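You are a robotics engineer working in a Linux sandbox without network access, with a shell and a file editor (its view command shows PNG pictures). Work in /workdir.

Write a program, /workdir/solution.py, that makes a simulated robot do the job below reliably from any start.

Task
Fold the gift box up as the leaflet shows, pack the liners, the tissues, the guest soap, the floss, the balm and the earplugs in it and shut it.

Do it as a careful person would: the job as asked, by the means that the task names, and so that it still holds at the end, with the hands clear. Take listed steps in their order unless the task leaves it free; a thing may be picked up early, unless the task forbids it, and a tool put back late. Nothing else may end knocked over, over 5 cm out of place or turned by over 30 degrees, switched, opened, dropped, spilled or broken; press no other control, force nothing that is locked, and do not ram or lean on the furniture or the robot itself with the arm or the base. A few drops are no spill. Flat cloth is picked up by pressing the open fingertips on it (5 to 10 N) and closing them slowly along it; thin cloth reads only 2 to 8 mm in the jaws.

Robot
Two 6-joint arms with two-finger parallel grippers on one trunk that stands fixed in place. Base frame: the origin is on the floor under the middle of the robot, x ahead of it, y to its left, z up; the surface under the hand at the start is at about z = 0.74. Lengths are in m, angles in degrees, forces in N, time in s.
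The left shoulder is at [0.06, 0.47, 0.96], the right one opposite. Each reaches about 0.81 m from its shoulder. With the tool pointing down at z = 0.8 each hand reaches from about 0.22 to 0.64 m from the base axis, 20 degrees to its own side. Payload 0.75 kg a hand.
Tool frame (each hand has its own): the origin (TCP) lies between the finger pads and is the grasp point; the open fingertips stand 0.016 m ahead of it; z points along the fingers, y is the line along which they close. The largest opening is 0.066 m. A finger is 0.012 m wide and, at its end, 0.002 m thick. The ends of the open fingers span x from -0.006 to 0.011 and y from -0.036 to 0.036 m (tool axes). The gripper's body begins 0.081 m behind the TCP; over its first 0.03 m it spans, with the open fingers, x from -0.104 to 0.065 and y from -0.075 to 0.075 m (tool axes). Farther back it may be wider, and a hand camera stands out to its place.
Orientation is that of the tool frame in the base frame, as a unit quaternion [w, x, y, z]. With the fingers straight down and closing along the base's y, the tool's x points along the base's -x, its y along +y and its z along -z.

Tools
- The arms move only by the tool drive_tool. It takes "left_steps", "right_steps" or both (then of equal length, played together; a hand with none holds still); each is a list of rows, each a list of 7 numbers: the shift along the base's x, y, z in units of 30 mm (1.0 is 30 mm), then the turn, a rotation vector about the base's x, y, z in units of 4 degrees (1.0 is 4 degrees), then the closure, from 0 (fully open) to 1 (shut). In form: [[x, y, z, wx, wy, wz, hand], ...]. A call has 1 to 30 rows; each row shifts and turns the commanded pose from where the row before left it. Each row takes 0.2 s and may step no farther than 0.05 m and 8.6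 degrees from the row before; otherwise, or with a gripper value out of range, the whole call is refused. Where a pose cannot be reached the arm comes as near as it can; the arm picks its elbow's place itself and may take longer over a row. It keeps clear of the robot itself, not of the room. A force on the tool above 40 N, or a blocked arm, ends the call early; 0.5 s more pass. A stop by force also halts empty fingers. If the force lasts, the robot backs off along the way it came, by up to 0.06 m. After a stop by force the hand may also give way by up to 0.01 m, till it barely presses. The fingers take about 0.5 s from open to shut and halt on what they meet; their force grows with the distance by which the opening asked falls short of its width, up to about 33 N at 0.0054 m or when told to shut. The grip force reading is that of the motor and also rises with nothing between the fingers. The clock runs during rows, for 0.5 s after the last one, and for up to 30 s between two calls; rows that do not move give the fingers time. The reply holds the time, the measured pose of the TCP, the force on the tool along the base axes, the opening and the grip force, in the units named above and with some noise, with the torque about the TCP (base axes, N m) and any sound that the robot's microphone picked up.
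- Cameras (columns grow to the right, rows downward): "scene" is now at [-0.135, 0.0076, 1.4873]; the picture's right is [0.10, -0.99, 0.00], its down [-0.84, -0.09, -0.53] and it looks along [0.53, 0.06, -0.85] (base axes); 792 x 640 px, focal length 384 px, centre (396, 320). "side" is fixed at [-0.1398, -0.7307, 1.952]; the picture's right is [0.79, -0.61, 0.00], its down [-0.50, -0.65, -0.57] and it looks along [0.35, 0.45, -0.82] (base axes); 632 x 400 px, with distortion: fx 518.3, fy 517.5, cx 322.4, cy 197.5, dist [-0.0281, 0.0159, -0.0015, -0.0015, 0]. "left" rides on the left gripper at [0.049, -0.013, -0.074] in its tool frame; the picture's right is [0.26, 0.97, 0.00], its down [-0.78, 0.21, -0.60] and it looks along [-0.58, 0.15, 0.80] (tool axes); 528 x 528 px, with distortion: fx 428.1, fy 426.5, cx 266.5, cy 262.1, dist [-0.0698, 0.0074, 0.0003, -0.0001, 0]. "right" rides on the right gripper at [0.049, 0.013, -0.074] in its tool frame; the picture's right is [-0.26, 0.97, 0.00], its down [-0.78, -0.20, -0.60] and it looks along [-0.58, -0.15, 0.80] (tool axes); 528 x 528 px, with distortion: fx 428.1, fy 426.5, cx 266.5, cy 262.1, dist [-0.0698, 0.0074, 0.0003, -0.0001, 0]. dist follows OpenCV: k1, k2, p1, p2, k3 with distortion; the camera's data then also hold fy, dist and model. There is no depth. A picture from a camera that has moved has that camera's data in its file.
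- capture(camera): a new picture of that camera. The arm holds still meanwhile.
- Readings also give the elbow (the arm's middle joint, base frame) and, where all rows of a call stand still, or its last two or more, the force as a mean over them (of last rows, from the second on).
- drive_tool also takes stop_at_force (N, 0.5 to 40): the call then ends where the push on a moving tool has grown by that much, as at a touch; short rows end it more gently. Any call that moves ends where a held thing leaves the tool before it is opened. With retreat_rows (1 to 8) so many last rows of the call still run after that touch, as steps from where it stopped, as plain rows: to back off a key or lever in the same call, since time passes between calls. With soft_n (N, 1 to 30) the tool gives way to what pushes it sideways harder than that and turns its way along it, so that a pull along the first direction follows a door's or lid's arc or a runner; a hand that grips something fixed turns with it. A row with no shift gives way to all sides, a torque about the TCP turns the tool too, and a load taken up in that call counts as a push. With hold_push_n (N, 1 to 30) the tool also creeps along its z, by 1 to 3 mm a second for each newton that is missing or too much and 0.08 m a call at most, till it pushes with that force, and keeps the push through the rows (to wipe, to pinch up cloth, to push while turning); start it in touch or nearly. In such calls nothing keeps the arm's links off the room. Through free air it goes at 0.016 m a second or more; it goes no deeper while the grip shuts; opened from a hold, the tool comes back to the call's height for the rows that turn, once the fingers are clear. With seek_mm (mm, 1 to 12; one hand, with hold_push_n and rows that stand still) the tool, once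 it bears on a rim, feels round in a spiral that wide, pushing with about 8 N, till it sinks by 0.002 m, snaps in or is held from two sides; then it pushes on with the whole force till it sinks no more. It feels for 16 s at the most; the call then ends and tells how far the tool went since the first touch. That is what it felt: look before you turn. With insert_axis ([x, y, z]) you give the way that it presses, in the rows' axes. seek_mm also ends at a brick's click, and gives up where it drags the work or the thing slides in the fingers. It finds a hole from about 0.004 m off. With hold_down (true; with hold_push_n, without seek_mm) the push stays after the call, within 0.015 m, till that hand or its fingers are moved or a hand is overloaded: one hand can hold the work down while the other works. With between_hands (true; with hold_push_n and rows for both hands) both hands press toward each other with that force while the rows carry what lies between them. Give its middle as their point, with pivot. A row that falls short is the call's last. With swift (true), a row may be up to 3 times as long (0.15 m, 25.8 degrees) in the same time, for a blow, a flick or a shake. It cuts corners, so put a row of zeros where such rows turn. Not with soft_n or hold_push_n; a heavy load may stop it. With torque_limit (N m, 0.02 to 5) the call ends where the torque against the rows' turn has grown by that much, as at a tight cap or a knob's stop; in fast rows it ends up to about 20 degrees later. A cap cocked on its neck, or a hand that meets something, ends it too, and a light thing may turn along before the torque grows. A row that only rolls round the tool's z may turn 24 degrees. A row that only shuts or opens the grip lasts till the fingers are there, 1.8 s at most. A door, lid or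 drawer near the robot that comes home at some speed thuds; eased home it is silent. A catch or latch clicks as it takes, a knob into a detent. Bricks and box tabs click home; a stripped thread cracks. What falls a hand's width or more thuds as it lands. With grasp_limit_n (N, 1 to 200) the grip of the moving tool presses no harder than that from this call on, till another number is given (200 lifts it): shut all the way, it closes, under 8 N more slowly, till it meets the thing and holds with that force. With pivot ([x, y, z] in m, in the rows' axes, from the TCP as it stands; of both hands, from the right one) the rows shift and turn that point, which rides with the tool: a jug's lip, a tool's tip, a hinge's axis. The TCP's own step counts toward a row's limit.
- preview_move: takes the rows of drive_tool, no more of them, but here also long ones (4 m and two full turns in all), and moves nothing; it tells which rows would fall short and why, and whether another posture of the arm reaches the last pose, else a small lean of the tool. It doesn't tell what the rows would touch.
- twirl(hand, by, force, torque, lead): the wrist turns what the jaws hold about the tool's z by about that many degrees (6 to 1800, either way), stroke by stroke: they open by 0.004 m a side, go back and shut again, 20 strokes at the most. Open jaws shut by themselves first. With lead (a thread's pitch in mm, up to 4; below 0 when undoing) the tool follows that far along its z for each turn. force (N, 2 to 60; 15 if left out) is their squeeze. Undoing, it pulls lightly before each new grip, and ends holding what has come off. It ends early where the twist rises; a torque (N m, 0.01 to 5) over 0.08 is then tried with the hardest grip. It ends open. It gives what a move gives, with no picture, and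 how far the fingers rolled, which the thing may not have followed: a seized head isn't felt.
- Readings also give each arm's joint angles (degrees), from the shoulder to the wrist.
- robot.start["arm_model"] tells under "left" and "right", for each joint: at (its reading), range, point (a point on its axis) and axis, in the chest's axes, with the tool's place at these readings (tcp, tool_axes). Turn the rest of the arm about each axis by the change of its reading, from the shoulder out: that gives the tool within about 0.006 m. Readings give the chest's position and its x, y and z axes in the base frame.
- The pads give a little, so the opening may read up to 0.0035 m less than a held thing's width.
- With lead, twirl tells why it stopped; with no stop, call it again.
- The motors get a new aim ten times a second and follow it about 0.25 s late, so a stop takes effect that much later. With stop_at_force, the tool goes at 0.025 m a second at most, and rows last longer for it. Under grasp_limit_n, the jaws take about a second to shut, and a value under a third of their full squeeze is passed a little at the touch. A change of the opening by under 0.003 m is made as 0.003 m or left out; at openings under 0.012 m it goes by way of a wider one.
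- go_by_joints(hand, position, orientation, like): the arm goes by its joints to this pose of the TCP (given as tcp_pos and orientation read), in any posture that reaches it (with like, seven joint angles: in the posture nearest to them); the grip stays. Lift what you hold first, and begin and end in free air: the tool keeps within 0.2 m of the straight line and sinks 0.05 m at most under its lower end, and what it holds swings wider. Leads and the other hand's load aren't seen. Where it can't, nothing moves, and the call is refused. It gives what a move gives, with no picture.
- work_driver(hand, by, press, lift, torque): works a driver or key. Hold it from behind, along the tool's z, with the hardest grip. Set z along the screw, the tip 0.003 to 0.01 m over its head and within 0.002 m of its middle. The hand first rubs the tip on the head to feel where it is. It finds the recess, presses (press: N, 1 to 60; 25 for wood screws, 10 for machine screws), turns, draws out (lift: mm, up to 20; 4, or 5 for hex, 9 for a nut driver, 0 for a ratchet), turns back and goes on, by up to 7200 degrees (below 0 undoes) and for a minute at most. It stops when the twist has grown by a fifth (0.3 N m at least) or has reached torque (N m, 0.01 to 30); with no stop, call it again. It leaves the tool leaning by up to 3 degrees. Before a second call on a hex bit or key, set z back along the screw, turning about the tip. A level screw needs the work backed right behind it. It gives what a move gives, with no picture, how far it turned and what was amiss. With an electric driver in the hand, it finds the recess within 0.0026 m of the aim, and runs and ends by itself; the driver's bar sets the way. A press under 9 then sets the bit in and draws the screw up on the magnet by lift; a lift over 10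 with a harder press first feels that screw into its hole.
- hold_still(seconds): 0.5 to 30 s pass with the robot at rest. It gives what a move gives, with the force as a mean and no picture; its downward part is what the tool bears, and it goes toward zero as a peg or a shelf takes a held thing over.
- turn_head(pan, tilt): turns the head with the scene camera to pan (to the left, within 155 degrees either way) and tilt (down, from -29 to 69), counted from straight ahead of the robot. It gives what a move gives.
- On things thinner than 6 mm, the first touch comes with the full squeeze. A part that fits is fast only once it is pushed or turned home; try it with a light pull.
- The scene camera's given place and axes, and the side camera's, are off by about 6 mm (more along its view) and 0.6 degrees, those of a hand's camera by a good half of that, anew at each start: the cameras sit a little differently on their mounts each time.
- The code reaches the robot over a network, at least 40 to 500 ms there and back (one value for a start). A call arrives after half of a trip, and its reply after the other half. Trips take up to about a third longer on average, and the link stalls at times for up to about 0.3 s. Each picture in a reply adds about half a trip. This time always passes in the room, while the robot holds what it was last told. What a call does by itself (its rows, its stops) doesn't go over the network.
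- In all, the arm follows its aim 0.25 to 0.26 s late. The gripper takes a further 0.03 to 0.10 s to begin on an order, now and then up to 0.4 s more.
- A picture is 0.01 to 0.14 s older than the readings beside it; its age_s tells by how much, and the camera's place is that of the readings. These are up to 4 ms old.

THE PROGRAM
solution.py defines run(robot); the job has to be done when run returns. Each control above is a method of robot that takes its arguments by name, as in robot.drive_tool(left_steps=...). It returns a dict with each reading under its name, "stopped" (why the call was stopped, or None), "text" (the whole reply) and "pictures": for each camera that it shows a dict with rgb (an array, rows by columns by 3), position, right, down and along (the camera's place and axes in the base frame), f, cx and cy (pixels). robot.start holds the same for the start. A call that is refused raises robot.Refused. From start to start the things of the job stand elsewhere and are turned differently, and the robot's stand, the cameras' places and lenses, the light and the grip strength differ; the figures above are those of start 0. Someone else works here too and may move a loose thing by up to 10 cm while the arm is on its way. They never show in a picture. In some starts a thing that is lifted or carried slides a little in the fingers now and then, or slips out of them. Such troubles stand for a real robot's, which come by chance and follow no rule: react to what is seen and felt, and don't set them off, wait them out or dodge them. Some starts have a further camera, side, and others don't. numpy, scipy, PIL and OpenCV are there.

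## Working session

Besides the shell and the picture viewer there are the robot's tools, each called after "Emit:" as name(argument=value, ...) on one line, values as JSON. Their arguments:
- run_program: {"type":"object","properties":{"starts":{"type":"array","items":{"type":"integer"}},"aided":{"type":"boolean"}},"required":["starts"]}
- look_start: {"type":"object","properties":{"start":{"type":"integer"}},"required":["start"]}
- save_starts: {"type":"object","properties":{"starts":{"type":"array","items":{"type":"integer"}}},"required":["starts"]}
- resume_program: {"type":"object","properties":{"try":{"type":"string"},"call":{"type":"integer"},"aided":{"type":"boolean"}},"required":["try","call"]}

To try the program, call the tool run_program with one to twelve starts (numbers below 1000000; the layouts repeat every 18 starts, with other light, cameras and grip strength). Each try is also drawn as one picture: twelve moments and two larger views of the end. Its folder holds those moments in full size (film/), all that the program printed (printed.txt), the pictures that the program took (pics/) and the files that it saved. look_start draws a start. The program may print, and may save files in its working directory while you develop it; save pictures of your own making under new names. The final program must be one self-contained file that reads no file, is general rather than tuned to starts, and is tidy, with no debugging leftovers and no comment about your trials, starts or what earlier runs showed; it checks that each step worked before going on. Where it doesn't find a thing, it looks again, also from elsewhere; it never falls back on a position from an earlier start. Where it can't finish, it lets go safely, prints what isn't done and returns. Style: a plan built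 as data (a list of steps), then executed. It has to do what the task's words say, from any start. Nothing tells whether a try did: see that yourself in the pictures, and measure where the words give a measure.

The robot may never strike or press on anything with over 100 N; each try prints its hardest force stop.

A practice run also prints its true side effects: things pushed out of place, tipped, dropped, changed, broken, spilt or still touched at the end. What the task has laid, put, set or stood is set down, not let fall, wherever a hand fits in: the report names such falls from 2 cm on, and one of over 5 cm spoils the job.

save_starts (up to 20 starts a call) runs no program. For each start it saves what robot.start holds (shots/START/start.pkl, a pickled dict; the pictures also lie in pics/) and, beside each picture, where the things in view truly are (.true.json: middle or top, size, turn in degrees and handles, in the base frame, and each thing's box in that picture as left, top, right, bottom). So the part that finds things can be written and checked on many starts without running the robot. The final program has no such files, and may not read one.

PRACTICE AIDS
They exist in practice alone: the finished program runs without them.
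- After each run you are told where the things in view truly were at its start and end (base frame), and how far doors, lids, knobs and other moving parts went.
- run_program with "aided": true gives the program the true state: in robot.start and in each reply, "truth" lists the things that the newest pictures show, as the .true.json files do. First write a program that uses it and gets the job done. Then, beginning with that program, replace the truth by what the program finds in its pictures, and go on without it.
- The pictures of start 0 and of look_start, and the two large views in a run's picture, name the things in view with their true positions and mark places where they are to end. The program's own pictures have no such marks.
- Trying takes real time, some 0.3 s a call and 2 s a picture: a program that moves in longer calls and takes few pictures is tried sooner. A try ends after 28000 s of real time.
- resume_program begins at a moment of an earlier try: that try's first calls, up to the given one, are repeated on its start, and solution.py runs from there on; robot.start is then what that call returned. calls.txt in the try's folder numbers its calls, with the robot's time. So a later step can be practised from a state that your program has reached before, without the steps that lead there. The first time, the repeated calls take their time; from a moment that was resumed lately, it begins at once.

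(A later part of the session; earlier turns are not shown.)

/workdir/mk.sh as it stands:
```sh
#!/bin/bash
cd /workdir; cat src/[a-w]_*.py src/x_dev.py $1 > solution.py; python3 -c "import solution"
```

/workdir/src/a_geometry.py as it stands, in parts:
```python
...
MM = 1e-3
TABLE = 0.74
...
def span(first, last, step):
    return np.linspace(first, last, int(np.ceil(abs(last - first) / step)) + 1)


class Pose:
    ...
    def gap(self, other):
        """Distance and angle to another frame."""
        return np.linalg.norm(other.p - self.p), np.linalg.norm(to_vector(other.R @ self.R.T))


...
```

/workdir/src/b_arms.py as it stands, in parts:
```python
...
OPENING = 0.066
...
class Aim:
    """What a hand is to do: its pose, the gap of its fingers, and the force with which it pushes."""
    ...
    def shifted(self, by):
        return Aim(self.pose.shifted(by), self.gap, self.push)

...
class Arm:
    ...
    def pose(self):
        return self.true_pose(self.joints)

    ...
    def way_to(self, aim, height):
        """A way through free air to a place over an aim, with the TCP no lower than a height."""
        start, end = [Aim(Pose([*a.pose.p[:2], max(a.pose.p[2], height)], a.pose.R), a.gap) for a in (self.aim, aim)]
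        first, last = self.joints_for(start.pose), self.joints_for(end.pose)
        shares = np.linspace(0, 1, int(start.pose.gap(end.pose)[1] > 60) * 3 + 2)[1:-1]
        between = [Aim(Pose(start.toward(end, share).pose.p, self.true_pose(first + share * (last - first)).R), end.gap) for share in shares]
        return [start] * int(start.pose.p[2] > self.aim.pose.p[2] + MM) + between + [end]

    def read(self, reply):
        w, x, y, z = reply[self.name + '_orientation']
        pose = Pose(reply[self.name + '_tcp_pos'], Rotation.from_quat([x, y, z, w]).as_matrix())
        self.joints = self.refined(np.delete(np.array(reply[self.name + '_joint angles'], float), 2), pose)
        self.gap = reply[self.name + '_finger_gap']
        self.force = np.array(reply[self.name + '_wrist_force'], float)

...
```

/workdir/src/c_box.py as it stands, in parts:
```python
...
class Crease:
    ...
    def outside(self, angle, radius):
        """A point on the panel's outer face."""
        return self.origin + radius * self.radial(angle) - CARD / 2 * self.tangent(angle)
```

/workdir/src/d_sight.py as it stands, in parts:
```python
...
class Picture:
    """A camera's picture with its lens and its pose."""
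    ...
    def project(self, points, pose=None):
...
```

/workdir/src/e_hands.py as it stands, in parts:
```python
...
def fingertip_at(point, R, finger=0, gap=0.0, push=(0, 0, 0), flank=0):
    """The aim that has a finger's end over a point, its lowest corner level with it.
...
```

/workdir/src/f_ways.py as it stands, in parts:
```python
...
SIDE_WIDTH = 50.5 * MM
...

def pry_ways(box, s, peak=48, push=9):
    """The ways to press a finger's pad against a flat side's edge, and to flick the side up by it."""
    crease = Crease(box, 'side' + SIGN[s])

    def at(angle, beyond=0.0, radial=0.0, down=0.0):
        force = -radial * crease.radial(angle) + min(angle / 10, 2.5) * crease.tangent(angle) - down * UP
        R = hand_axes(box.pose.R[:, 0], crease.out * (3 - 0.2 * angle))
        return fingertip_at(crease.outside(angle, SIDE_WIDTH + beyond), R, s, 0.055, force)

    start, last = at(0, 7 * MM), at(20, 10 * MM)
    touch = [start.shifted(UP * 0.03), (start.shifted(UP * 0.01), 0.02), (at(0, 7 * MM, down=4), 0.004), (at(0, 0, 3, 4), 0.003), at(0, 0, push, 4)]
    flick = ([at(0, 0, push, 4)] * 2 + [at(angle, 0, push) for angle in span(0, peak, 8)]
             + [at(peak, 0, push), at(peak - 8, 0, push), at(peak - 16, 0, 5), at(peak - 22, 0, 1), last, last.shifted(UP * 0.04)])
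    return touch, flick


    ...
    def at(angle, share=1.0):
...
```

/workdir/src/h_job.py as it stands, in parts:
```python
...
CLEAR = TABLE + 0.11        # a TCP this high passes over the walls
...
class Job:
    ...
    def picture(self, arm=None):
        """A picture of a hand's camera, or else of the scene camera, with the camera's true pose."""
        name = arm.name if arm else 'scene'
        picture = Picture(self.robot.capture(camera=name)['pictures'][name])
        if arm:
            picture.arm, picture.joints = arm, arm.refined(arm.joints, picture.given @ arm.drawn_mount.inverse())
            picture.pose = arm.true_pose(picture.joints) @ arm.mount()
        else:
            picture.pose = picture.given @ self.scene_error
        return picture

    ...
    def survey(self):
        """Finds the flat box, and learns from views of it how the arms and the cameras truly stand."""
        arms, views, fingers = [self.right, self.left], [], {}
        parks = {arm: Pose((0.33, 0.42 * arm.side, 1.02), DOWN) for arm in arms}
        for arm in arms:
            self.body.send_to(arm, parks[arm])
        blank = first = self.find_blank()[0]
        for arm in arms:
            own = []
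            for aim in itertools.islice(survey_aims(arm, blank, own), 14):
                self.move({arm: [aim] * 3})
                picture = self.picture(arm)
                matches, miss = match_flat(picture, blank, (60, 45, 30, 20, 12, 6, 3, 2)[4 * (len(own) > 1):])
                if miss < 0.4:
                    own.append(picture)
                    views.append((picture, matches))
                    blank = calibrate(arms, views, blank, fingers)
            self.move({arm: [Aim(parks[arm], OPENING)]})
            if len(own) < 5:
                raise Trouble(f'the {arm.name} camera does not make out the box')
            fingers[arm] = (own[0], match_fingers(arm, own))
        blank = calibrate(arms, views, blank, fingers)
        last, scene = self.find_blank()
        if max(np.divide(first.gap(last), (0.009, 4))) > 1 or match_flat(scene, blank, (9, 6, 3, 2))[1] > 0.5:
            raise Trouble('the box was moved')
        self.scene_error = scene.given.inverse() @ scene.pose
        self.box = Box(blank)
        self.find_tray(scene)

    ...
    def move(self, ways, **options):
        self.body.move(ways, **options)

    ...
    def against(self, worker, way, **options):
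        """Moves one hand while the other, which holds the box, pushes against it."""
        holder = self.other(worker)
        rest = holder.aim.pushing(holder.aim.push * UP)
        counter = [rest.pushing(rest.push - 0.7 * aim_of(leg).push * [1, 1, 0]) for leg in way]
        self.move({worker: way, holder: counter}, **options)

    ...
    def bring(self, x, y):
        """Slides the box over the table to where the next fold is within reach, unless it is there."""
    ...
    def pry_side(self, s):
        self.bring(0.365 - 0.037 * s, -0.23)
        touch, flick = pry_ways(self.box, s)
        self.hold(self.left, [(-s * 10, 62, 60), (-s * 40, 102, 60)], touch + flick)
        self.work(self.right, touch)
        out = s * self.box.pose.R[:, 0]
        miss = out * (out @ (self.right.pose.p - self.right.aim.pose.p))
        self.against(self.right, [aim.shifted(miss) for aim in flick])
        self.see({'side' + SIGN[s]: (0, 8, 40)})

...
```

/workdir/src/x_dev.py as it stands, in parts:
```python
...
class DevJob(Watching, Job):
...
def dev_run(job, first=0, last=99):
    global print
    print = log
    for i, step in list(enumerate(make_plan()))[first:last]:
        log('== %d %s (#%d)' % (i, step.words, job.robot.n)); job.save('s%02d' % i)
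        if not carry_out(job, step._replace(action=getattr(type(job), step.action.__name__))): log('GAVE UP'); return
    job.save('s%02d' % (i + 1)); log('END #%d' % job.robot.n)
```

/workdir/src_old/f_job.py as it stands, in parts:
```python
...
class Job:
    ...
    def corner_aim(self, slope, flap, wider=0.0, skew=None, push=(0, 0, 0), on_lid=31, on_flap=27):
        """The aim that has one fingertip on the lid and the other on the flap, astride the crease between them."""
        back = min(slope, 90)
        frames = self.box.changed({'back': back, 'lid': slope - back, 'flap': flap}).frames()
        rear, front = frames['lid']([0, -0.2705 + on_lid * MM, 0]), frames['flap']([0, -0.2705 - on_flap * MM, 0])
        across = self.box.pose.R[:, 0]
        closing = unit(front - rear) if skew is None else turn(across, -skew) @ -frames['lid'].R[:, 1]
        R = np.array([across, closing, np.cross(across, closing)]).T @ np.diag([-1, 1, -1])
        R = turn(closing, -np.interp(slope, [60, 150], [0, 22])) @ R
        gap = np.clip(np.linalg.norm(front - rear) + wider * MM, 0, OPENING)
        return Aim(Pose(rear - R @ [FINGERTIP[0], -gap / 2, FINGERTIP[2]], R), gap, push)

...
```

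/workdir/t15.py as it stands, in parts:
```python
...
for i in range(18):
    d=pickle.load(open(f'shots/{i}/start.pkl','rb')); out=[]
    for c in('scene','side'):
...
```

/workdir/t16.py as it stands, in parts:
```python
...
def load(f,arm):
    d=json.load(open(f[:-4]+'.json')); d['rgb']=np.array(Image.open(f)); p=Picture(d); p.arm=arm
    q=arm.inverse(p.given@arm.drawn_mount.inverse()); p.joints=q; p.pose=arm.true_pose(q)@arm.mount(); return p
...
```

Emit:
run_program(starts=[0,5,9,2], aided=true)

```text
start 0: the program ran to its end; ended at 223 s after 131 calls; force stops 0; side effects: none; picture: runs/081_start0/film.png
truly, at the start (base frame, m): gift box middle [0.419, -0.243, 0.741], turned 168.0 degrees; liners middle [0.346, 0.209, 0.757], turned -12.0 degrees; gift box inside top [0.418, -0.245, 0.743], turned 168.0 degrees; tissues middle [0.406, 0.116, 0.757], turned -8.0 degrees; guest soap middle [0.329, 0.133, 0.754], turned -16.0 degrees; floss middle [0.498, 0.176, 0.752], turned -107.0 degrees; balm middle [0.422, 0.192, 0.753], turned -92.0 degrees; earplugs middle [0.482, 0.1, 0.756], turned -10.0 degrees; gift box front wall middle [0.44, -0.144, 0.741], turned to -0.0 degrees (shut 90.0, open 0.0); gift box wall top middle [0.446, -0.116, 0.741], turned to -0.0 degrees (shut 90.0, open 0.0); gift box right front ear middle [0.317, -0.116, 0.741], turned to -0.0 degrees (shut 90.0, open 0.0); gift box inner wall middle [0.452, -0.089, 0.741], turned to -0.0 degrees (shut 90.0, open 0.0); gift box right side middle [0.295, -0.217, 0.741], turned to 0.0 degrees (shut 90.0, open 0.0); goods tray middle [0.414, 0.154, 0.746], turned -102.0 degrees; gift box left front ear middle [0.564, -0.17, 0.741], turned to -0.0 degrees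 (shut 90.0, open 0.0); gift box left side middle [0.542, -0.27, 0.741], turned to 0.0 degrees (shut 90.0, open 0.0)
truly, at the end (base frame, m): gift box middle [0.3, -0.201, 0.742], turned 170.0 degrees; liners middle [0.346, 0.209, 0.757], turned -12.0 degrees; gift box inside top [0.299, -0.203, 0.743], turned 170.0 degrees; tissues middle [0.406, 0.116, 0.757], turned -8.0 degrees; guest soap middle [0.329, 0.133, 0.754], turned -16.0 degrees; floss middle [0.498, 0.176, 0.752], turned -107.0 degrees; balm middle [0.422, 0.192, 0.753], turned -92.0 degrees; earplugs middle [0.482, 0.1, 0.756], turned -10.0 degrees; gift box left side middle [0.424, -0.224, 0.742], turned to 0.8 degrees (shut 90.0, open 0.0); gift box front wall middle [0.318, -0.101, 0.742], turned to 0.0 degrees (shut 90.0, open 0.0); gift box wall top middle [0.323, -0.073, 0.742], turned to -0.0 degrees (shut 90.0, open 0.0); gift box inner wall middle [0.328, -0.046, 0.742], turned to 0.0 degrees (shut 90.0, open 0.0); gift box left back ear middle [0.406, -0.324, 0.742], turned to 0.1 degrees (shut 90.0, open 0.0); gift box left front ear middle [0.443, -0.123, 0.742], turned to 0.1 degrees (shut 90.0, open 0.0); gift box right front ear middle [0.194, -0.078, 0.742], turned to 0.2 degrees (shut 90.0, open 0.0); gift box right side middle [0.175, -0.179, 0.742], turned to 0.3 degrees (shut 90.0, open 0.0)
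truly, parts that move: gift box front wall turns from 90 (shut) to 0 (open) degrees: -0 at the start, -0 to 0.1 on the way, 0 at the end; gift box wall top turns from 90 (shut) to 0 (open) degrees: -0 at the start, -0.1 to -0 on the way, -0 at the end; gift box right front ear turns from 90 (shut) to 0 (open) degrees: -0 at the start, -0 to 0.2 on the way, 0.2 at the end; gift box inner wall turns from 90 (shut) to 0 (open) degrees: -0 at the start, -0 to 0.1 on the way, 0 at the end; gift box right side turns from 90 (shut) to 0 (open) degrees: 0 at the start, 0 to 0.3 on the way, 0.3 at the end; gift box left front ear turns from 90 (shut) to 0 (open) degrees: -0 at the start, -0 to 0.1 on the way, 0.1 at the end; gift box left side turns from 90 (shut) to 0 (open) degrees: 0 at the start, 0 to 12.2 on the way, 0.8 at the end; gift box lid turns from 90 (shut) to 0 (open) degrees: 0 at the start, 0 to 0.1 on the way, -0 at the end

start 5: the program ran to its end; ended at 234 s after 131 calls; force stops 0; side effects: none; picture: runs/081_start5/film.png
truly, at the start (base frame, m): gift box middle [0.36, -0.082, 0.741], turned -143.0 degrees; liners middle [0.464, 0.232, 0.757], turned 167.0 degrees; gift box inside top [0.361, -0.083, 0.743], turned -143.0 degrees; tissues middle [0.404, 0.325, 0.757], turned 171.0 degrees; guest soap middle [0.48, 0.308, 0.754], turned 163.0 degrees; floss middle [0.311, 0.266, 0.752], turned 72.0 degrees; balm middle [0.387, 0.249, 0.753], turned 87.0 degrees; earplugs middle [0.328, 0.342, 0.756], turned 169.0 degrees; goods tray middle [0.396, 0.287, 0.746], turned 77.0 degrees; gift box front wall middle [0.299, 0.0, 0.741], turned to -0.0 degrees (shut 90.0, open 0.0); gift box wall top middle [0.282, 0.023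, 0.741], turned to -0.0 degrees (shut 90.0, open 0.0); gift box inner wall middle [0.266, 0.045, 0.741], turned to -0.0 degrees (shut 90.0, open 0.0); gift box right front ear middle [0.198, -0.075, 0.741], turned to -0.0 degrees (shut 90.0, open 0.0); gift box right side middle [0.259, -0.157, 0.741], turned to 0.0 degrees (shut 90.0, open 0.0); gift box left front ear middle [0.4, 0.076, 0.741], turned to -0.0 degrees (shut 90.0, open 0.0); gift box left side middle [0.462, -0.006, 0.741], turned to 0.0 degrees (shut 90.0, open 0.0)
truly, at the end (base frame, m): gift box middle [0.31, -0.205, 0.742], turned 177.0 degrees; liners middle [0.464, 0.232, 0.757], turned 167.0 degrees; gift box inside top [0.31, -0.207, 0.743], turned 177.0 degrees; tissues middle [0.404, 0.325, 0.757], turned 171.0 degrees; guest soap middle [0.48, 0.308, 0.754], turned 163.0 degrees; floss middle [0.311, 0.266, 0.752], turned 72.0 degrees; balm middle [0.387, 0.249, 0.753], turned 87.0 degrees; earplugs middle [0.328, 0.342, 0.756], turned 169.0 degrees; gift box left side middle [0.436, -0.212, 0.742], turned to 1.0 degrees (shut 90.0, open 0.0); gift box front wall middle [0.316, -0.103, 0.742], turned to 0.2 degrees (shut 90.0, open 0.0); gift box wall top middle [0.317, -0.075, 0.742], turned to -0.1 degrees (shut 90.0, open 0.0); gift box inner wall middle [0.319, -0.047, 0.742], turned to 0.1 degrees (shut 90.0, open 0.0); gift box left back ear middle [0.43, -0.314, 0.742], turned to 0.0 degrees (shut 90.0, open 0.0); gift box left front ear middle [0.442, -0.11, 0.742], turned to 0.1 degrees (shut 90.0, open 0.0); gift box right front ear middle [0.19, -0.095, 0.742], turned to 0.2 degrees (shut 90.0, open 0.0); gift box right side middle [0.183, -0.197, 0.742], turned to 0.2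 degrees (shut 90.0, open 0.0)
truly, parts that move: gift box front wall turns from 90 (shut) to 0 (open) degrees: -0 at the start, -0.1 to 0.2 on the way, 0.2 at the end; gift box wall top turns from 90 (shut) to 0 (open) degrees: -0 at the start, -0.2 to -0 on the way, -0.1 at the end; gift box inner wall turns from 90 (shut) to 0 (open) degrees: -0 at the start, -0 to 0.2 on the way, 0.1 at the end; gift box right front ear turns from 90 (shut) to 0 (open) degrees: -0 at the start, -0 to 0.2 on the way, 0.2 at the end; gift box right side turns from 90 (shut) to 0 (open) degrees: 0 at the start, 0 to 0.2 on the way, 0.2 at the end; gift box left front ear turns from 90 (shut) to 0 (open) degrees: -0 at the start, -0 to 0.1 on the way, 0.1 at the end; gift box left side turns from 90 (shut) to 0 (open) degrees: 0 at the start, 0 to 12.3 on the way, 1 at the end; gift box right lid wing turns from 90 (shut) to 0 (open) degrees: 0 at the start, 0 to 0.3 on the way, 0.3 at the end

start 9: the program ran to its end; ended at 202 s after 122 calls; force stops 0; side effects: none; picture: runs/081_start9/film.png
truly, at the start (base frame, m): gift box middle [0.34, -0.287, 0.741], turned -166.0 degrees; liners middle [0.429, 0.174, 0.757], turned -105.0 degrees; gift box inside top [0.34, -0.289, 0.743], turned -166.0 degrees; tissues middle [0.333, 0.118, 0.757], turned -101.0 degrees; guest soap middle [0.353, 0.194, 0.754], turned -109.0 degrees; floss middle [0.389, 0.023, 0.752], turned 160.0 degrees; balm middle [0.409, 0.098, 0.753], turned 175.0 degrees; earplugs middle [0.313, 0.043, 0.756], turned -103.0 degrees; goods tray middle [0.371, 0.108, 0.746], turned 165.0 degrees; gift box front wall middle [0.315, -0.188, 0.741], turned to -0.0 degrees (shut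 90.0, open 0.0); gift box wall top middle [0.308, -0.161, 0.741], turned to -0.0 degrees (shut 90.0, open 0.0); gift box inner wall middle [0.301, -0.134, 0.741], turned to -0.0 degrees (shut 90.0, open 0.0); gift box left front ear middle [0.437, -0.157, 0.741], turned to -0.0 degrees (shut 90.0, open 0.0); gift box left side middle [0.463, -0.256, 0.741], turned to 0.0 degrees (shut 90.0, open 0.0); gift box back wall middle [0.365, -0.386, 0.741], turned to -0.0 degrees (shut 90.0, open 0.0); gift box right side middle [0.217, -0.318, 0.741], turned to 0.0 degrees (shut 90.0, open 0.0)
truly, at the end (base frame, m): gift box middle [0.288, -0.203, 0.742], turned 177.0 degrees; liners middle [0.428, 0.174, 0.757], turned -105.0 degrees; gift box inside top [0.288, -0.205, 0.743], turned 177.0 degrees; tissues middle [0.333, 0.119, 0.757], turned -101.0 degrees; guest soap middle [0.353, 0.194, 0.754], turned -109.0 degrees; floss middle [0.389, 0.023, 0.752], turned 160.0 degrees; balm middle [0.409, 0.099, 0.753], turned 175.0 degrees; earplugs middle [0.314, 0.043, 0.756], turned -103.0 degrees; gift box left side middle [0.414, -0.21, 0.742], turned to 0.9 degrees (shut 90.0, open 0.0); gift box front wall middle [0.294, -0.101, 0.742], turned to 0.2 degrees (shut 90.0, open 0.0); gift box wall top middle [0.296, -0.073, 0.742], turned to -0.0 degrees (shut 90.0, open 0.0); gift box inner wall middle [0.297, -0.045, 0.742], turned to 0.0 degrees (shut 90.0, open 0.0); gift box left back ear middle [0.408, -0.311, 0.742], turned to 0.0 degrees (shut 90.0, open 0.0); gift box left front ear middle [0.42, -0.108, 0.742], turned to 0.0 degrees (shut 90.0, open 0.0); gift box right front ear middle [0.168, -0.093, 0.742], turned to 0.1 degrees (shut 90.0, open 0.0);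 gift box right side middle [0.162, -0.195, 0.742], turned to 0.1 degrees (shut 90.0, open 0.0)
truly, parts that move: gift box front wall turns from 90 (shut) to 0 (open) degrees: -0 at the start, -0 to 0.2 on the way, 0.2 at the end; gift box wall top turns from 90 (shut) to 0 (open) degrees: -0 at the start, -0.1 to -0 on the way, -0 at the end; gift box inner wall turns from 90 (shut) to 0 (open) degrees: -0 at the start, -0 to 0.1 on the way, 0 at the end; gift box left front ear turns from 90 (shut) to 0 (open) degrees: -0 at the start, -0 to -0 on the way, 0 at the end; gift box left side turns from 90 (shut) to 0 (open) degrees: 0 at the start, 0 to 11.4 on the way, 0.9 at the end; gift box back wall turns from 90 (shut) to 0 (open) degrees: -0 at the start, -0.1 to -0 on the way, -0 at the end; gift box right side turns from 90 (shut) to 0 (open) degrees: 0 at the start, 0 to 0.1 on the way, 0.1 at the end; gift box lid turns from 90 (shut) to 0 (open) degrees: 0 at the start, 0 to 0.1 on the way, 0 at the end

start 2: the program crashed; ended at 74 s after 34 calls; force stops 0; side effects: none; picture: runs/081_start2/film.png
truly, at the start (base frame, m): gift box middle [0.41, -0.216, 0.741], turned 147.0 degrees; liners middle [0.449, 0.206, 0.757], turned -83.0 degrees; gift box inside top [0.409, -0.218, 0.743], turned 147.0 degrees; tissues middle [0.38, 0.119, 0.757], turned -79.0 degrees; guest soap middle [0.372, 0.197, 0.754], turned -87.0 degrees; floss middle [0.467, 0.051, 0.752], turned -178.0 degrees; balm middle [0.458, 0.128, 0.753], turned -163.0 degrees; earplugs middle [0.389, 0.042, 0.756], turned -81.0 degrees; goods tray middle [0.419, 0.124, 0.746], turned -173.0 degrees; gift box right front ear middle [0.36, -0.061, 0.741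], turned to -0.0 degrees (shut 90.0, open 0.0); gift box right side middle [0.304, -0.147, 0.741], turned to 0.0 degrees (shut 90.0, open 0.0); gift box front wall middle [0.465, -0.131, 0.741], turned to -0.0 degrees (shut 90.0, open 0.0); gift box wall top middle [0.481, -0.107, 0.741], turned to -0.0 degrees (shut 90.0, open 0.0); gift box right back ear middle [0.249, -0.232, 0.741], turned to 0.0 degrees (shut 90.0, open 0.0); gift box inner wall middle [0.496, -0.084, 0.741], turned to -0.0 degrees (shut 90.0, open 0.0); gift box back wall middle [0.355, -0.302, 0.741], turned to -0.0 degrees (shut 90.0, open 0.0)
truly, at the end (base frame, m): gift box middle [0.41, -0.216, 0.741], turned 147.0 degrees; liners middle [0.449, 0.206, 0.757], turned -83.0 degrees; gift box inside top [0.409, -0.218, 0.743], turned 147.0 degrees; tissues middle [0.38, 0.119, 0.757], turned -79.0 degrees; guest soap middle [0.372, 0.197, 0.754], turned -87.0 degrees; floss middle [0.467, 0.051, 0.752], turned -178.0 degrees; balm middle [0.458, 0.128, 0.753], turned -163.0 degrees; earplugs middle [0.389, 0.042, 0.756], turned -81.0 degrees; gift box lid middle [0.302, -0.383, 0.741], turned to -0.0 degrees (shut 90.0, open 0.0); folded yellow t-shirt middle [0.658, 0.578, 0.778], turned -89.0 degrees; gift box left lid wing middle [0.398, -0.448, 0.741], turned to 0.0 degrees (shut 90.0, open 0.0); gift box lid flap middle [0.252, -0.46, 0.741], turned to 0.0 degrees (shut 90.0, open 0.0); goods tray middle [0.419, 0.124, 0.746], turned -173.0 degrees; pile board middle [0.662, 0.58, 0.744], turned -90.0 degrees; gift box back wall middle [0.355, -0.302, 0.741], turned to -0.0 degrees (shut 90.0, open 0.0); gift box left back ear middle [0.461, -0.37, 0.741], turned to 0.0 degrees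 (shut 90.0, open 0.0)
truly, parts that move: gift box right front ear turns from 90 (shut) to 0 (open) degrees: -0 at the start, -0 to -0 on the way, -0 at the end; gift box right side turns from 90 (shut) to 0 (open) degrees: 0 at the start, 0 to 0 on the way, 0 at the end; gift box front wall turns from 90 (shut) to 0 (open) degrees: -0 at the start, -0 to -0 on the way, -0 at the end; gift box wall top turns from 90 (shut) to 0 (open) degrees: -0 at the start, -0 to -0 on the way, -0 at the end; gift box right back ear turns from 90 (shut) to 0 (open) degrees: 0 at the start, 0 to 0 on the way, 0 at the end; gift box inner wall turns from 90 (shut) to 0 (open) degrees: -0 at the start, -0 to -0 on the way, -0 at the end; gift box back wall turns from 90 (shut) to 0 (open) degrees: -0 at the start, -0 to -0 on the way, -0 at the end; gift box lid turns from 90 (shut) to 0 (open) degrees: -0 at the start, -0 to -0 on the way, -0 at the end
Traceback (most recent call last):
  File "solution.py", line 1640, in run
    j = DevJob(robot); j.survey(); j.save('s01'); j.bring(0.328, -0.23); log('#%d' % j.robot.n); j.save('a')
                       ~~~~~~~~^^
  File "solution.py", line 1568, in survey
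    Job.survey(self)
    ~~~~~~~~~~^^^^^^
  File "solution.py", line 1143, in survey
    self.move({arm: [Aim(parks[arm], OPENING)]})
    ~~~~~~~~~^^^^^^^^^^^^^^^^^^^^^^^^^^^^^^^^^^^
  File "solution.py", line 1551, in move
    self.body.move(ways, **o)
    ~~~~~~~~~~~~~~^^^^^^^^^^^
  File "solution.py", line 330, in move
    stages = self.play(stages, options)
  File "solution.py", line 349, in play
    raise Trouble('an arm was stopped: ' + why)
<run_path>.Trouble: an arm was stopped: stopped in row 19 (left hand): the arm was blocked; the commanded pose is now the measured one
```

```bash
cd /workdir; ./lg 4 | cut -c1-260 | grep -v '^   \[' ; tail -5 runs/081_start2/calls.txt | cut -c1-300
```

```text
######## /workdir/runs/081_start0
surveyed [ 415.2 -239.3] -11.9 off [-3.3  3.9] 0.3 
  see #45 t77 [ 346.9 -227.8] -4.4  
  see #54 t94 [ 330.7 -229.2] -4.3  
#54
{} 
    touch tip(-0.2 z1.1) F(18 -1) box 0.6 a=0.1 | peak tip(-0.9 z10.1) F(19 -7) box 0.5 a=10.4 | a=10.8
{'lean': 10} 
    touch tip(-0.2 z1.3) F(20 -3) box -0.0 a=0.0 | peak tip(-1.3 z11.2) F(21 -7) box -0.1 a=11.9 | a=12.2
{'lean': 10, 'push': 15} 
    touch tip(-0.4 z1.4) F(24 -5) box 0.0 a=0.0 | peak tip(-1.1 z10.1) F(23 -6) box -2.0 a=10.0 | a=10.2
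{'lean': 20, 'push': 15} 
    touch tip(-0.3 z1.7) F(24 -5) box -0.0 a=0.5 | peak tip(-1.0 z11.1) F(25 -6) box -1.2 a=11.4 | a=11.7
{'lean': 3, 'push': 15} 
    touch tip(-0.4 z0.9) F(16 -5) box 0.7 a=0.2 | peak tip(-0.9 z9.2) F(23 -5) box -0.2 a=9.7 | a=10.0
{'lean': 10, 'push': 15, 'down': 8} 
    touch tip(-0.5 z1.4) F(18 0) box 0.1 a=0.5 | peak tip(-1.1 z10.8) F(23 -6) box -0.7 a=11.3 | a=11.5
{'lean': 10, 'push': 22} 
    touch tip(-0.2 z1.6) F(19 -3) box -3.6 a=0.7 | peak tip(-0.2 z7.0) F(24 -5) box -10.1 a=7.3 | a=7.3
######## /workdir/runs/081_start2
   #34 drive_tool: stopped in row 19 (left hand): the arm was blocked; the commanded pose is now the measured one
######## /workdir/runs/081_start5
surveyed [359. -78.] 37.4 off [-1.   3.4] 0.6 
  see #45 t92 [ 339.5 -229. ] 6.2  
  see #54 t109 [ 335.8 -230.5] 3.7  
#54
{} 
    touch tip(-1.0 z1.2) F(18 -4) box 1.1 a=0.1 | peak tip(-1.5 z9.9) F(19 -7) box 0.7 a=10.1 | a=10.8
{'lean': 10} 
    touch tip(-0.8 z1.5) F(17 -3) box 0.0 a=0.0 | peak tip(-1.7 z10.5) F(21 -6) box 0.0 a=10.4 | a=10.7
{'lean': 10, 'push': 15} 
    touch tip(-1.2 z1.7) F(20 -3) box 0.5 a=0.0 | peak tip(-1.9 z11.1) F(25 -6) box 0.0 a=11.4 | a=11.6
{'lean': 20, 'push': 15} 
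    touch tip(-0.6 z1.9) F(20 -4) box -0.5 a=0.6 | peak tip(-1.9 z11.6) F(25 -5) box -1.4 a=11.7 | a=11.9
{'lean': 3, 'push': 15} 
    touch tip(-1.0 z1.2) F(19 -3) box 0.2 a=0.4 | peak tip(-1.7 z9.8) F(23 -6) box -0.4 a=10.2 | a=10.9
{'lean': 10, 'push': 15, 'down': 8} 
    touch tip(-1.0 z2.0) F(15 -1) box 0.2 a=0.2 | peak tip(-1.9 z11.7) F(25 -5) box -0.2 a=12.0 | a=12.3
{'lean': 10, 'push': 22} 
    touch tip(-0.7 z1.9) F(21 -4) box -1.3 a=0.3 | peak tip(-1.2 z7.8) F(27 -5) box -5.9 a=7.0 | a=7.1
######## /workdir/runs/081_start9
surveyed [ 336.5 -289. ] 13.8 off [-3.4 -2.2] -0.4 
  see #45 t81 [ 330.7 -235.9] 3.2  
#45
{} 
    touch tip(-0.4 z1.3) F(11 -2) box 0.3 a=0.0 | peak tip(-1.4 z10.8) F(19 -6) box 0.2 a=10.8 | a=11.1
{'lean': 10} 
    touch tip(-1.1 z1.8) F(10 -4) box 0.0 a=0.1 | peak tip(-1.6 z10.4) F(20 -6) box -0.4 a=10.0 | a=10.4
{'lean': 10, 'push': 15} 
    touch tip(-1.1 z1.6) F(22 -3) box -0.1 a=0.0 | peak tip(-1.9 z11.7) F(24 -5) box -2.0 a=11.3 | a=11.4
{'lean': 20, 'push': 15} 
    touch tip(-0.8 z2.3) F(22 -2) box -0.0 a=0.8 | peak tip(-1.5 z11.1) F(25 -6) box -1.2 a=11.0 | a=11.2
{'lean': 3, 'push': 15} 
    touch tip(-0.6 z1.4) F(22 -4) box -0.3 a=0.3 | peak tip(-1.1 z10.0) F(20 -6) box -3.3 a=9.9 | a=10.0
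{'lean': 10, 'push': 15, 'down': 8} 
    touch tip(-0.7 z1.7) F(17 -1) box -0.0 a=0.3 | peak tip(-1.5 z10.5) F(22 -6) box -1.4 a=10.4 | a=10.7
{'lean': 10, 'push': 22} 
    touch tip(-0.9 z1.7) F(20 -3) box -3.0 a=0.2 | peak tip(-0.7 z7.7) F(25 -6) box -10.0 a=6.9 | a=7.1
30 62.9 s drive_tool
31 63.3 s capture
32 68.2 s drive_tool
33 68.6 s capture
34 74.3 s drive_tool
```

View /workdir/runs/081_start2/film.png

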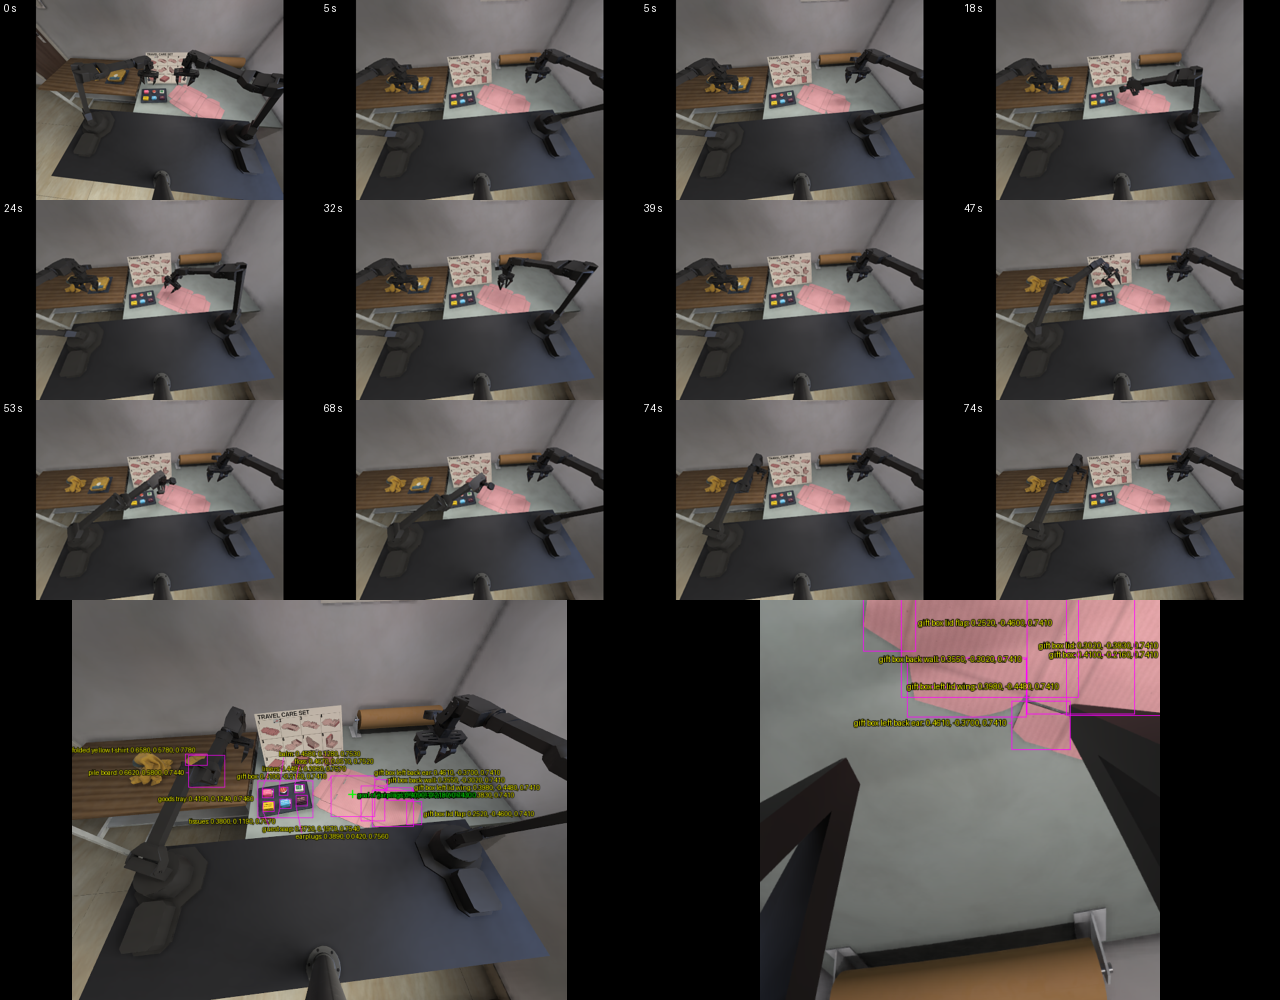

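```bash
cd /workdir; cat > t31.py <<'E'
import sys; sys.argv=['x']; __name__='lib'
exec(open('off.py').read())
ims=[]
for i in (4,7,14,16,9,2,11,13):
    S=pickle.load(open(f'shots/{i}/start.pkl','rb')); p=Picture(S['pictures']['scene'])
    xs=np.arange(.8,.15,-.002); ys=np.arange(.1,-.75,-.002)
    g=np.stack([*np.meshgrid(xs,ys,indexing='ij'),np.full((len(xs),len(ys)),TABLE)],-1); px=p.project(g).astype(np.float32)
    im=cv2.remap(p.rgb.astype(np.uint8),px[...,0],px[...,1],cv2.INTER_LINEAR)[...,::-1].copy()
    for x in (.56,): cv2.line(im,(0,int((.8-x)/.002)),(999,int((.8-x)/.002)),(0,255,255),1)
    for y in (-.23,-.55): cv2.line(im,(int((.1-y)/.002),0),(int((.1-y)/.002),999),(0,255,255),1)
    cv2.putText(im,str(i),(3,14),0,.5,(0,255,255),1); ims.append(im)
cv2.imwrite('v/a.png',np.vstack([np.hstack(ims[:4]),np.hstack(ims[4:])]))
E
python3 t31.py
```

```text
(no output)
```

View /workdir/v/a.png

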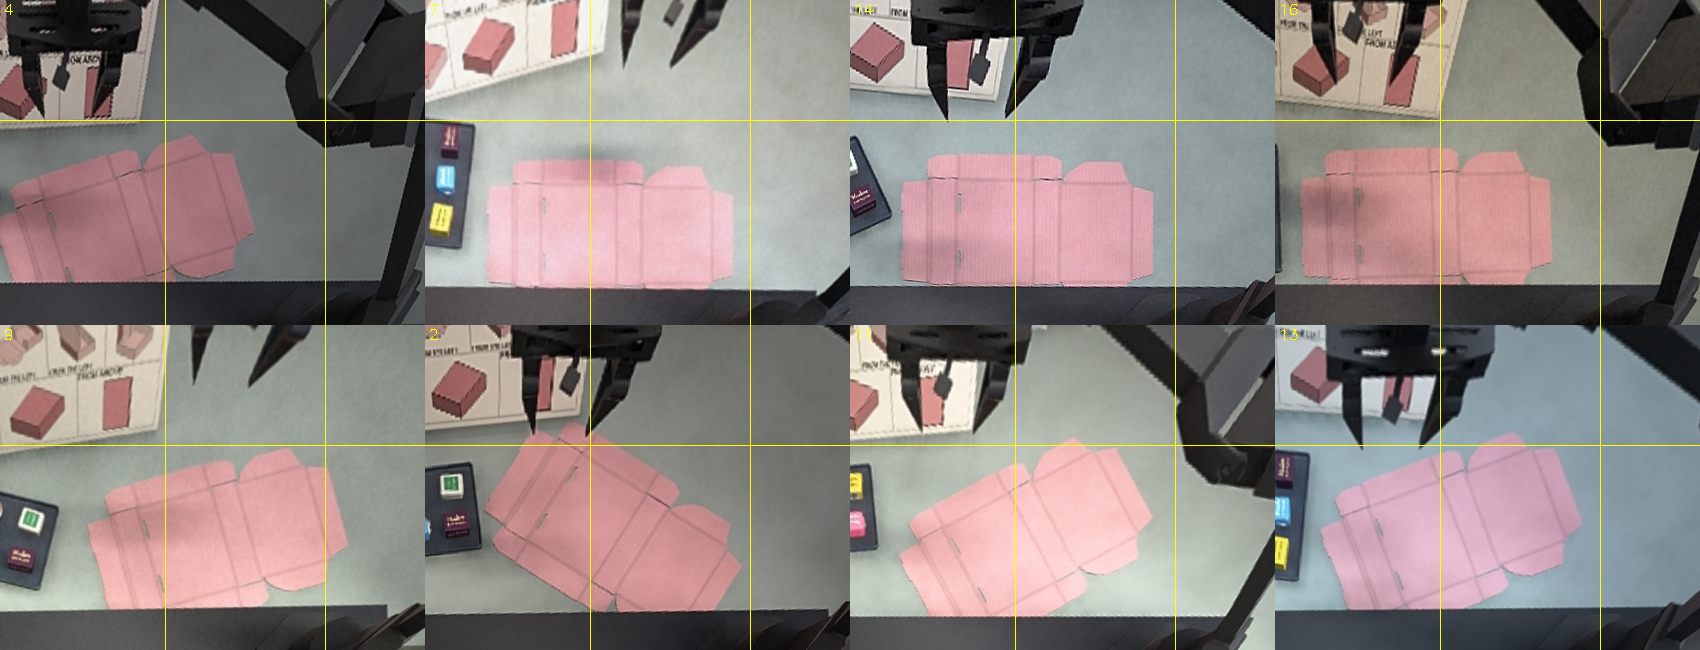

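```bash
cd /workdir; python3 - <<'E'
p='src/f_ways.py'; s=open(p).read()
s=s.replace("def pry_ways(box, s, peak=48, push=9):","def pry_ways(box, s, peak=48, push=12):")
s=s.replace("""crease.out * (3 - 0.2 * angle))
        return fingertip_at(crease.outside(angle, SIDE_WIDTH + beyond), R, s, 0.055, force)""","""crease.out * (8 + 2 * s - 0.2 * angle))
        return fingertip_at(crease.outside(angle, SIDE_WIDTH + beyond), R, s, 0.064, force)""")
s=s.replace("start, last = at(0, 7 * MM), at(20, 10 * MM)","start, last = at(0, 9 * MM), at(20, 10 * MM)")
s=s.replace("(at(0, 7 * MM, down=4), 0.004), (at(0, 0, 3, 4), 0.003), at(0, 0, push, 4)]","(at(0, 9 * MM, down=4), 0.004), (at(0, 0, 3, 4), 0.003), at(0, 0, push, 4)]")
s=s.replace("flick = ([at(0, 0, push, 4)] * 2 + [at(angle, 0, push) for angle in span(0, peak, 8)]","flick = ([at(0, 0, push, 4)] * 2 + [at(angle, 0, push) for angle in span(0, peak, 6)]")
open(p,'w').write(s)
p='src/h_job.py'; s=open(p).read()
s=s.replace("self.bring(0.365 - 0.037 * s, -0.23)","self.bring(0.372 - 0.043 * s, -0.23)")
s=s.replace("""        out = s * self.box.pose.R[:, 0]
        miss = out * (out @ (self.right.pose.p - self.right.aim.pose.p))
        self.against(self.right, [aim.shifted(miss) for aim in flick])
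""","""        across = self.box.pose.R[:, 0]
        for way in (flick[:2], flick):
            miss = across * (across @ (self.right.pose.p - flick[0].pose.p))
            self.against(self.right, [aim.shifted(miss) for aim in way])
""")
s=s.replace("""                self.move({arm: [aim] * 3})
                picture""","""                self.move({arm: arm.way_to(aim, CLEAR) + [aim] * 3})
                picture""")
s=s.replace("self.move({arm: [Aim(parks[arm], OPENING)]})","self.move({arm: arm.way_to(Aim(parks[arm], OPENING), CLEAR)})")
open(p,'w').write(s)
E
cat > exp.py <<'E'
def run(robot):
    dev_run(DevJob(robot))
E
./mk.sh exp.py; python3 off.py 9 1 2>&1 | head -12; sed -n '/def way_to/,/return/p' src/b_arms.py
```

```text
######## layout 9
== 1 lift the far side off the table ok 210 rows 0.5s
== 2 fold the far side up ok 148 rows 0.4s
== 3 lift the near side off the table ok 187 rows 0.6s
== 4 fold the near side up ok 154 rows 0.5s
== 5 fold the far back ear in ok 198 rows 0.7s
== 6 fold the near back ear in ok 130 rows 0.5s
== 7 fold the far front ear in ok 179 rows 0.5s
   CLOSE hands/deck [38 11 63] at [9 1 0] of 30 in fold_ear/work/against
== 8 fold the near front ear in ok 205 rows 0.7s
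== 9 bend the front wall up ok 176 rows 0.4s
== 10 fold the wall top over ok 99 rows 0.2s
    def way_to(self, aim, height):
        """A way through free air to a place over an aim, with the TCP no lower than a height."""
        start, end = [Aim(Pose([*a.pose.p[:2], max(a.pose.p[2], height)], a.pose.R), a.gap) for a in (self.aim, aim)]
        first, last = self.joints_for(start.pose), self.joints_for(end.pose)
        shares = np.linspace(0, 1, int(start.pose.gap(end.pose)[1] > 60) * 3 + 2)[1:-1]
        between = [Aim(Pose(start.toward(end, share).pose.p, self.true_pose(first + share * (last - first)).R), end.gap) for share in shares]
        return [start] * int(start.pose.p[2] > self.aim.pose.p[2] + MM) + between + [end]
```

```bash
cd /workdir; python3 - <<'E'
p='src/b_arms.py'; s=open(p).read()
s=s.replace("shares = np.linspace(0, 1, int(start.pose.gap(end.pose)[1] > 60) * 3 + 2)[1:-1]","shares = np.linspace(0, 1, int(np.abs(last - first)[3:].max() > 70) * 4 + 2)[1:-1]")
open(p,'w').write(s)
p='src/h_job.py'; s=open(p).read()
s=s.replace("arm.way_to(aim, CLEAR) + [aim] * 3","arm.way_to(aim, TABLE) + [aim] * 2")
open(p,'w').write(s)
E
./mk.sh exp.py; python3 off.py 9,2 1 2>&1 | grep -v ' ok '
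```

```text
######## layout 9
   CLOSE hands/deck [38 11 63] at [9 1 0] of 30 in fold_ear/work/against
rows 3739 calls 241 time 964.7
######## layout 2
   CLOSE hands/deck [100   8 100] at [0 3 0] of 5 in pry_side/bring/drag
   CLOSE hands/deck [100  10 100] at [0 0 0] of 2 in bring/see/view/lift
   CLOSE hands/deck [38 11 63] at [9 1 0] of 30 in fold_ear/work/against
rows 3711 calls 240 time 958.2
```

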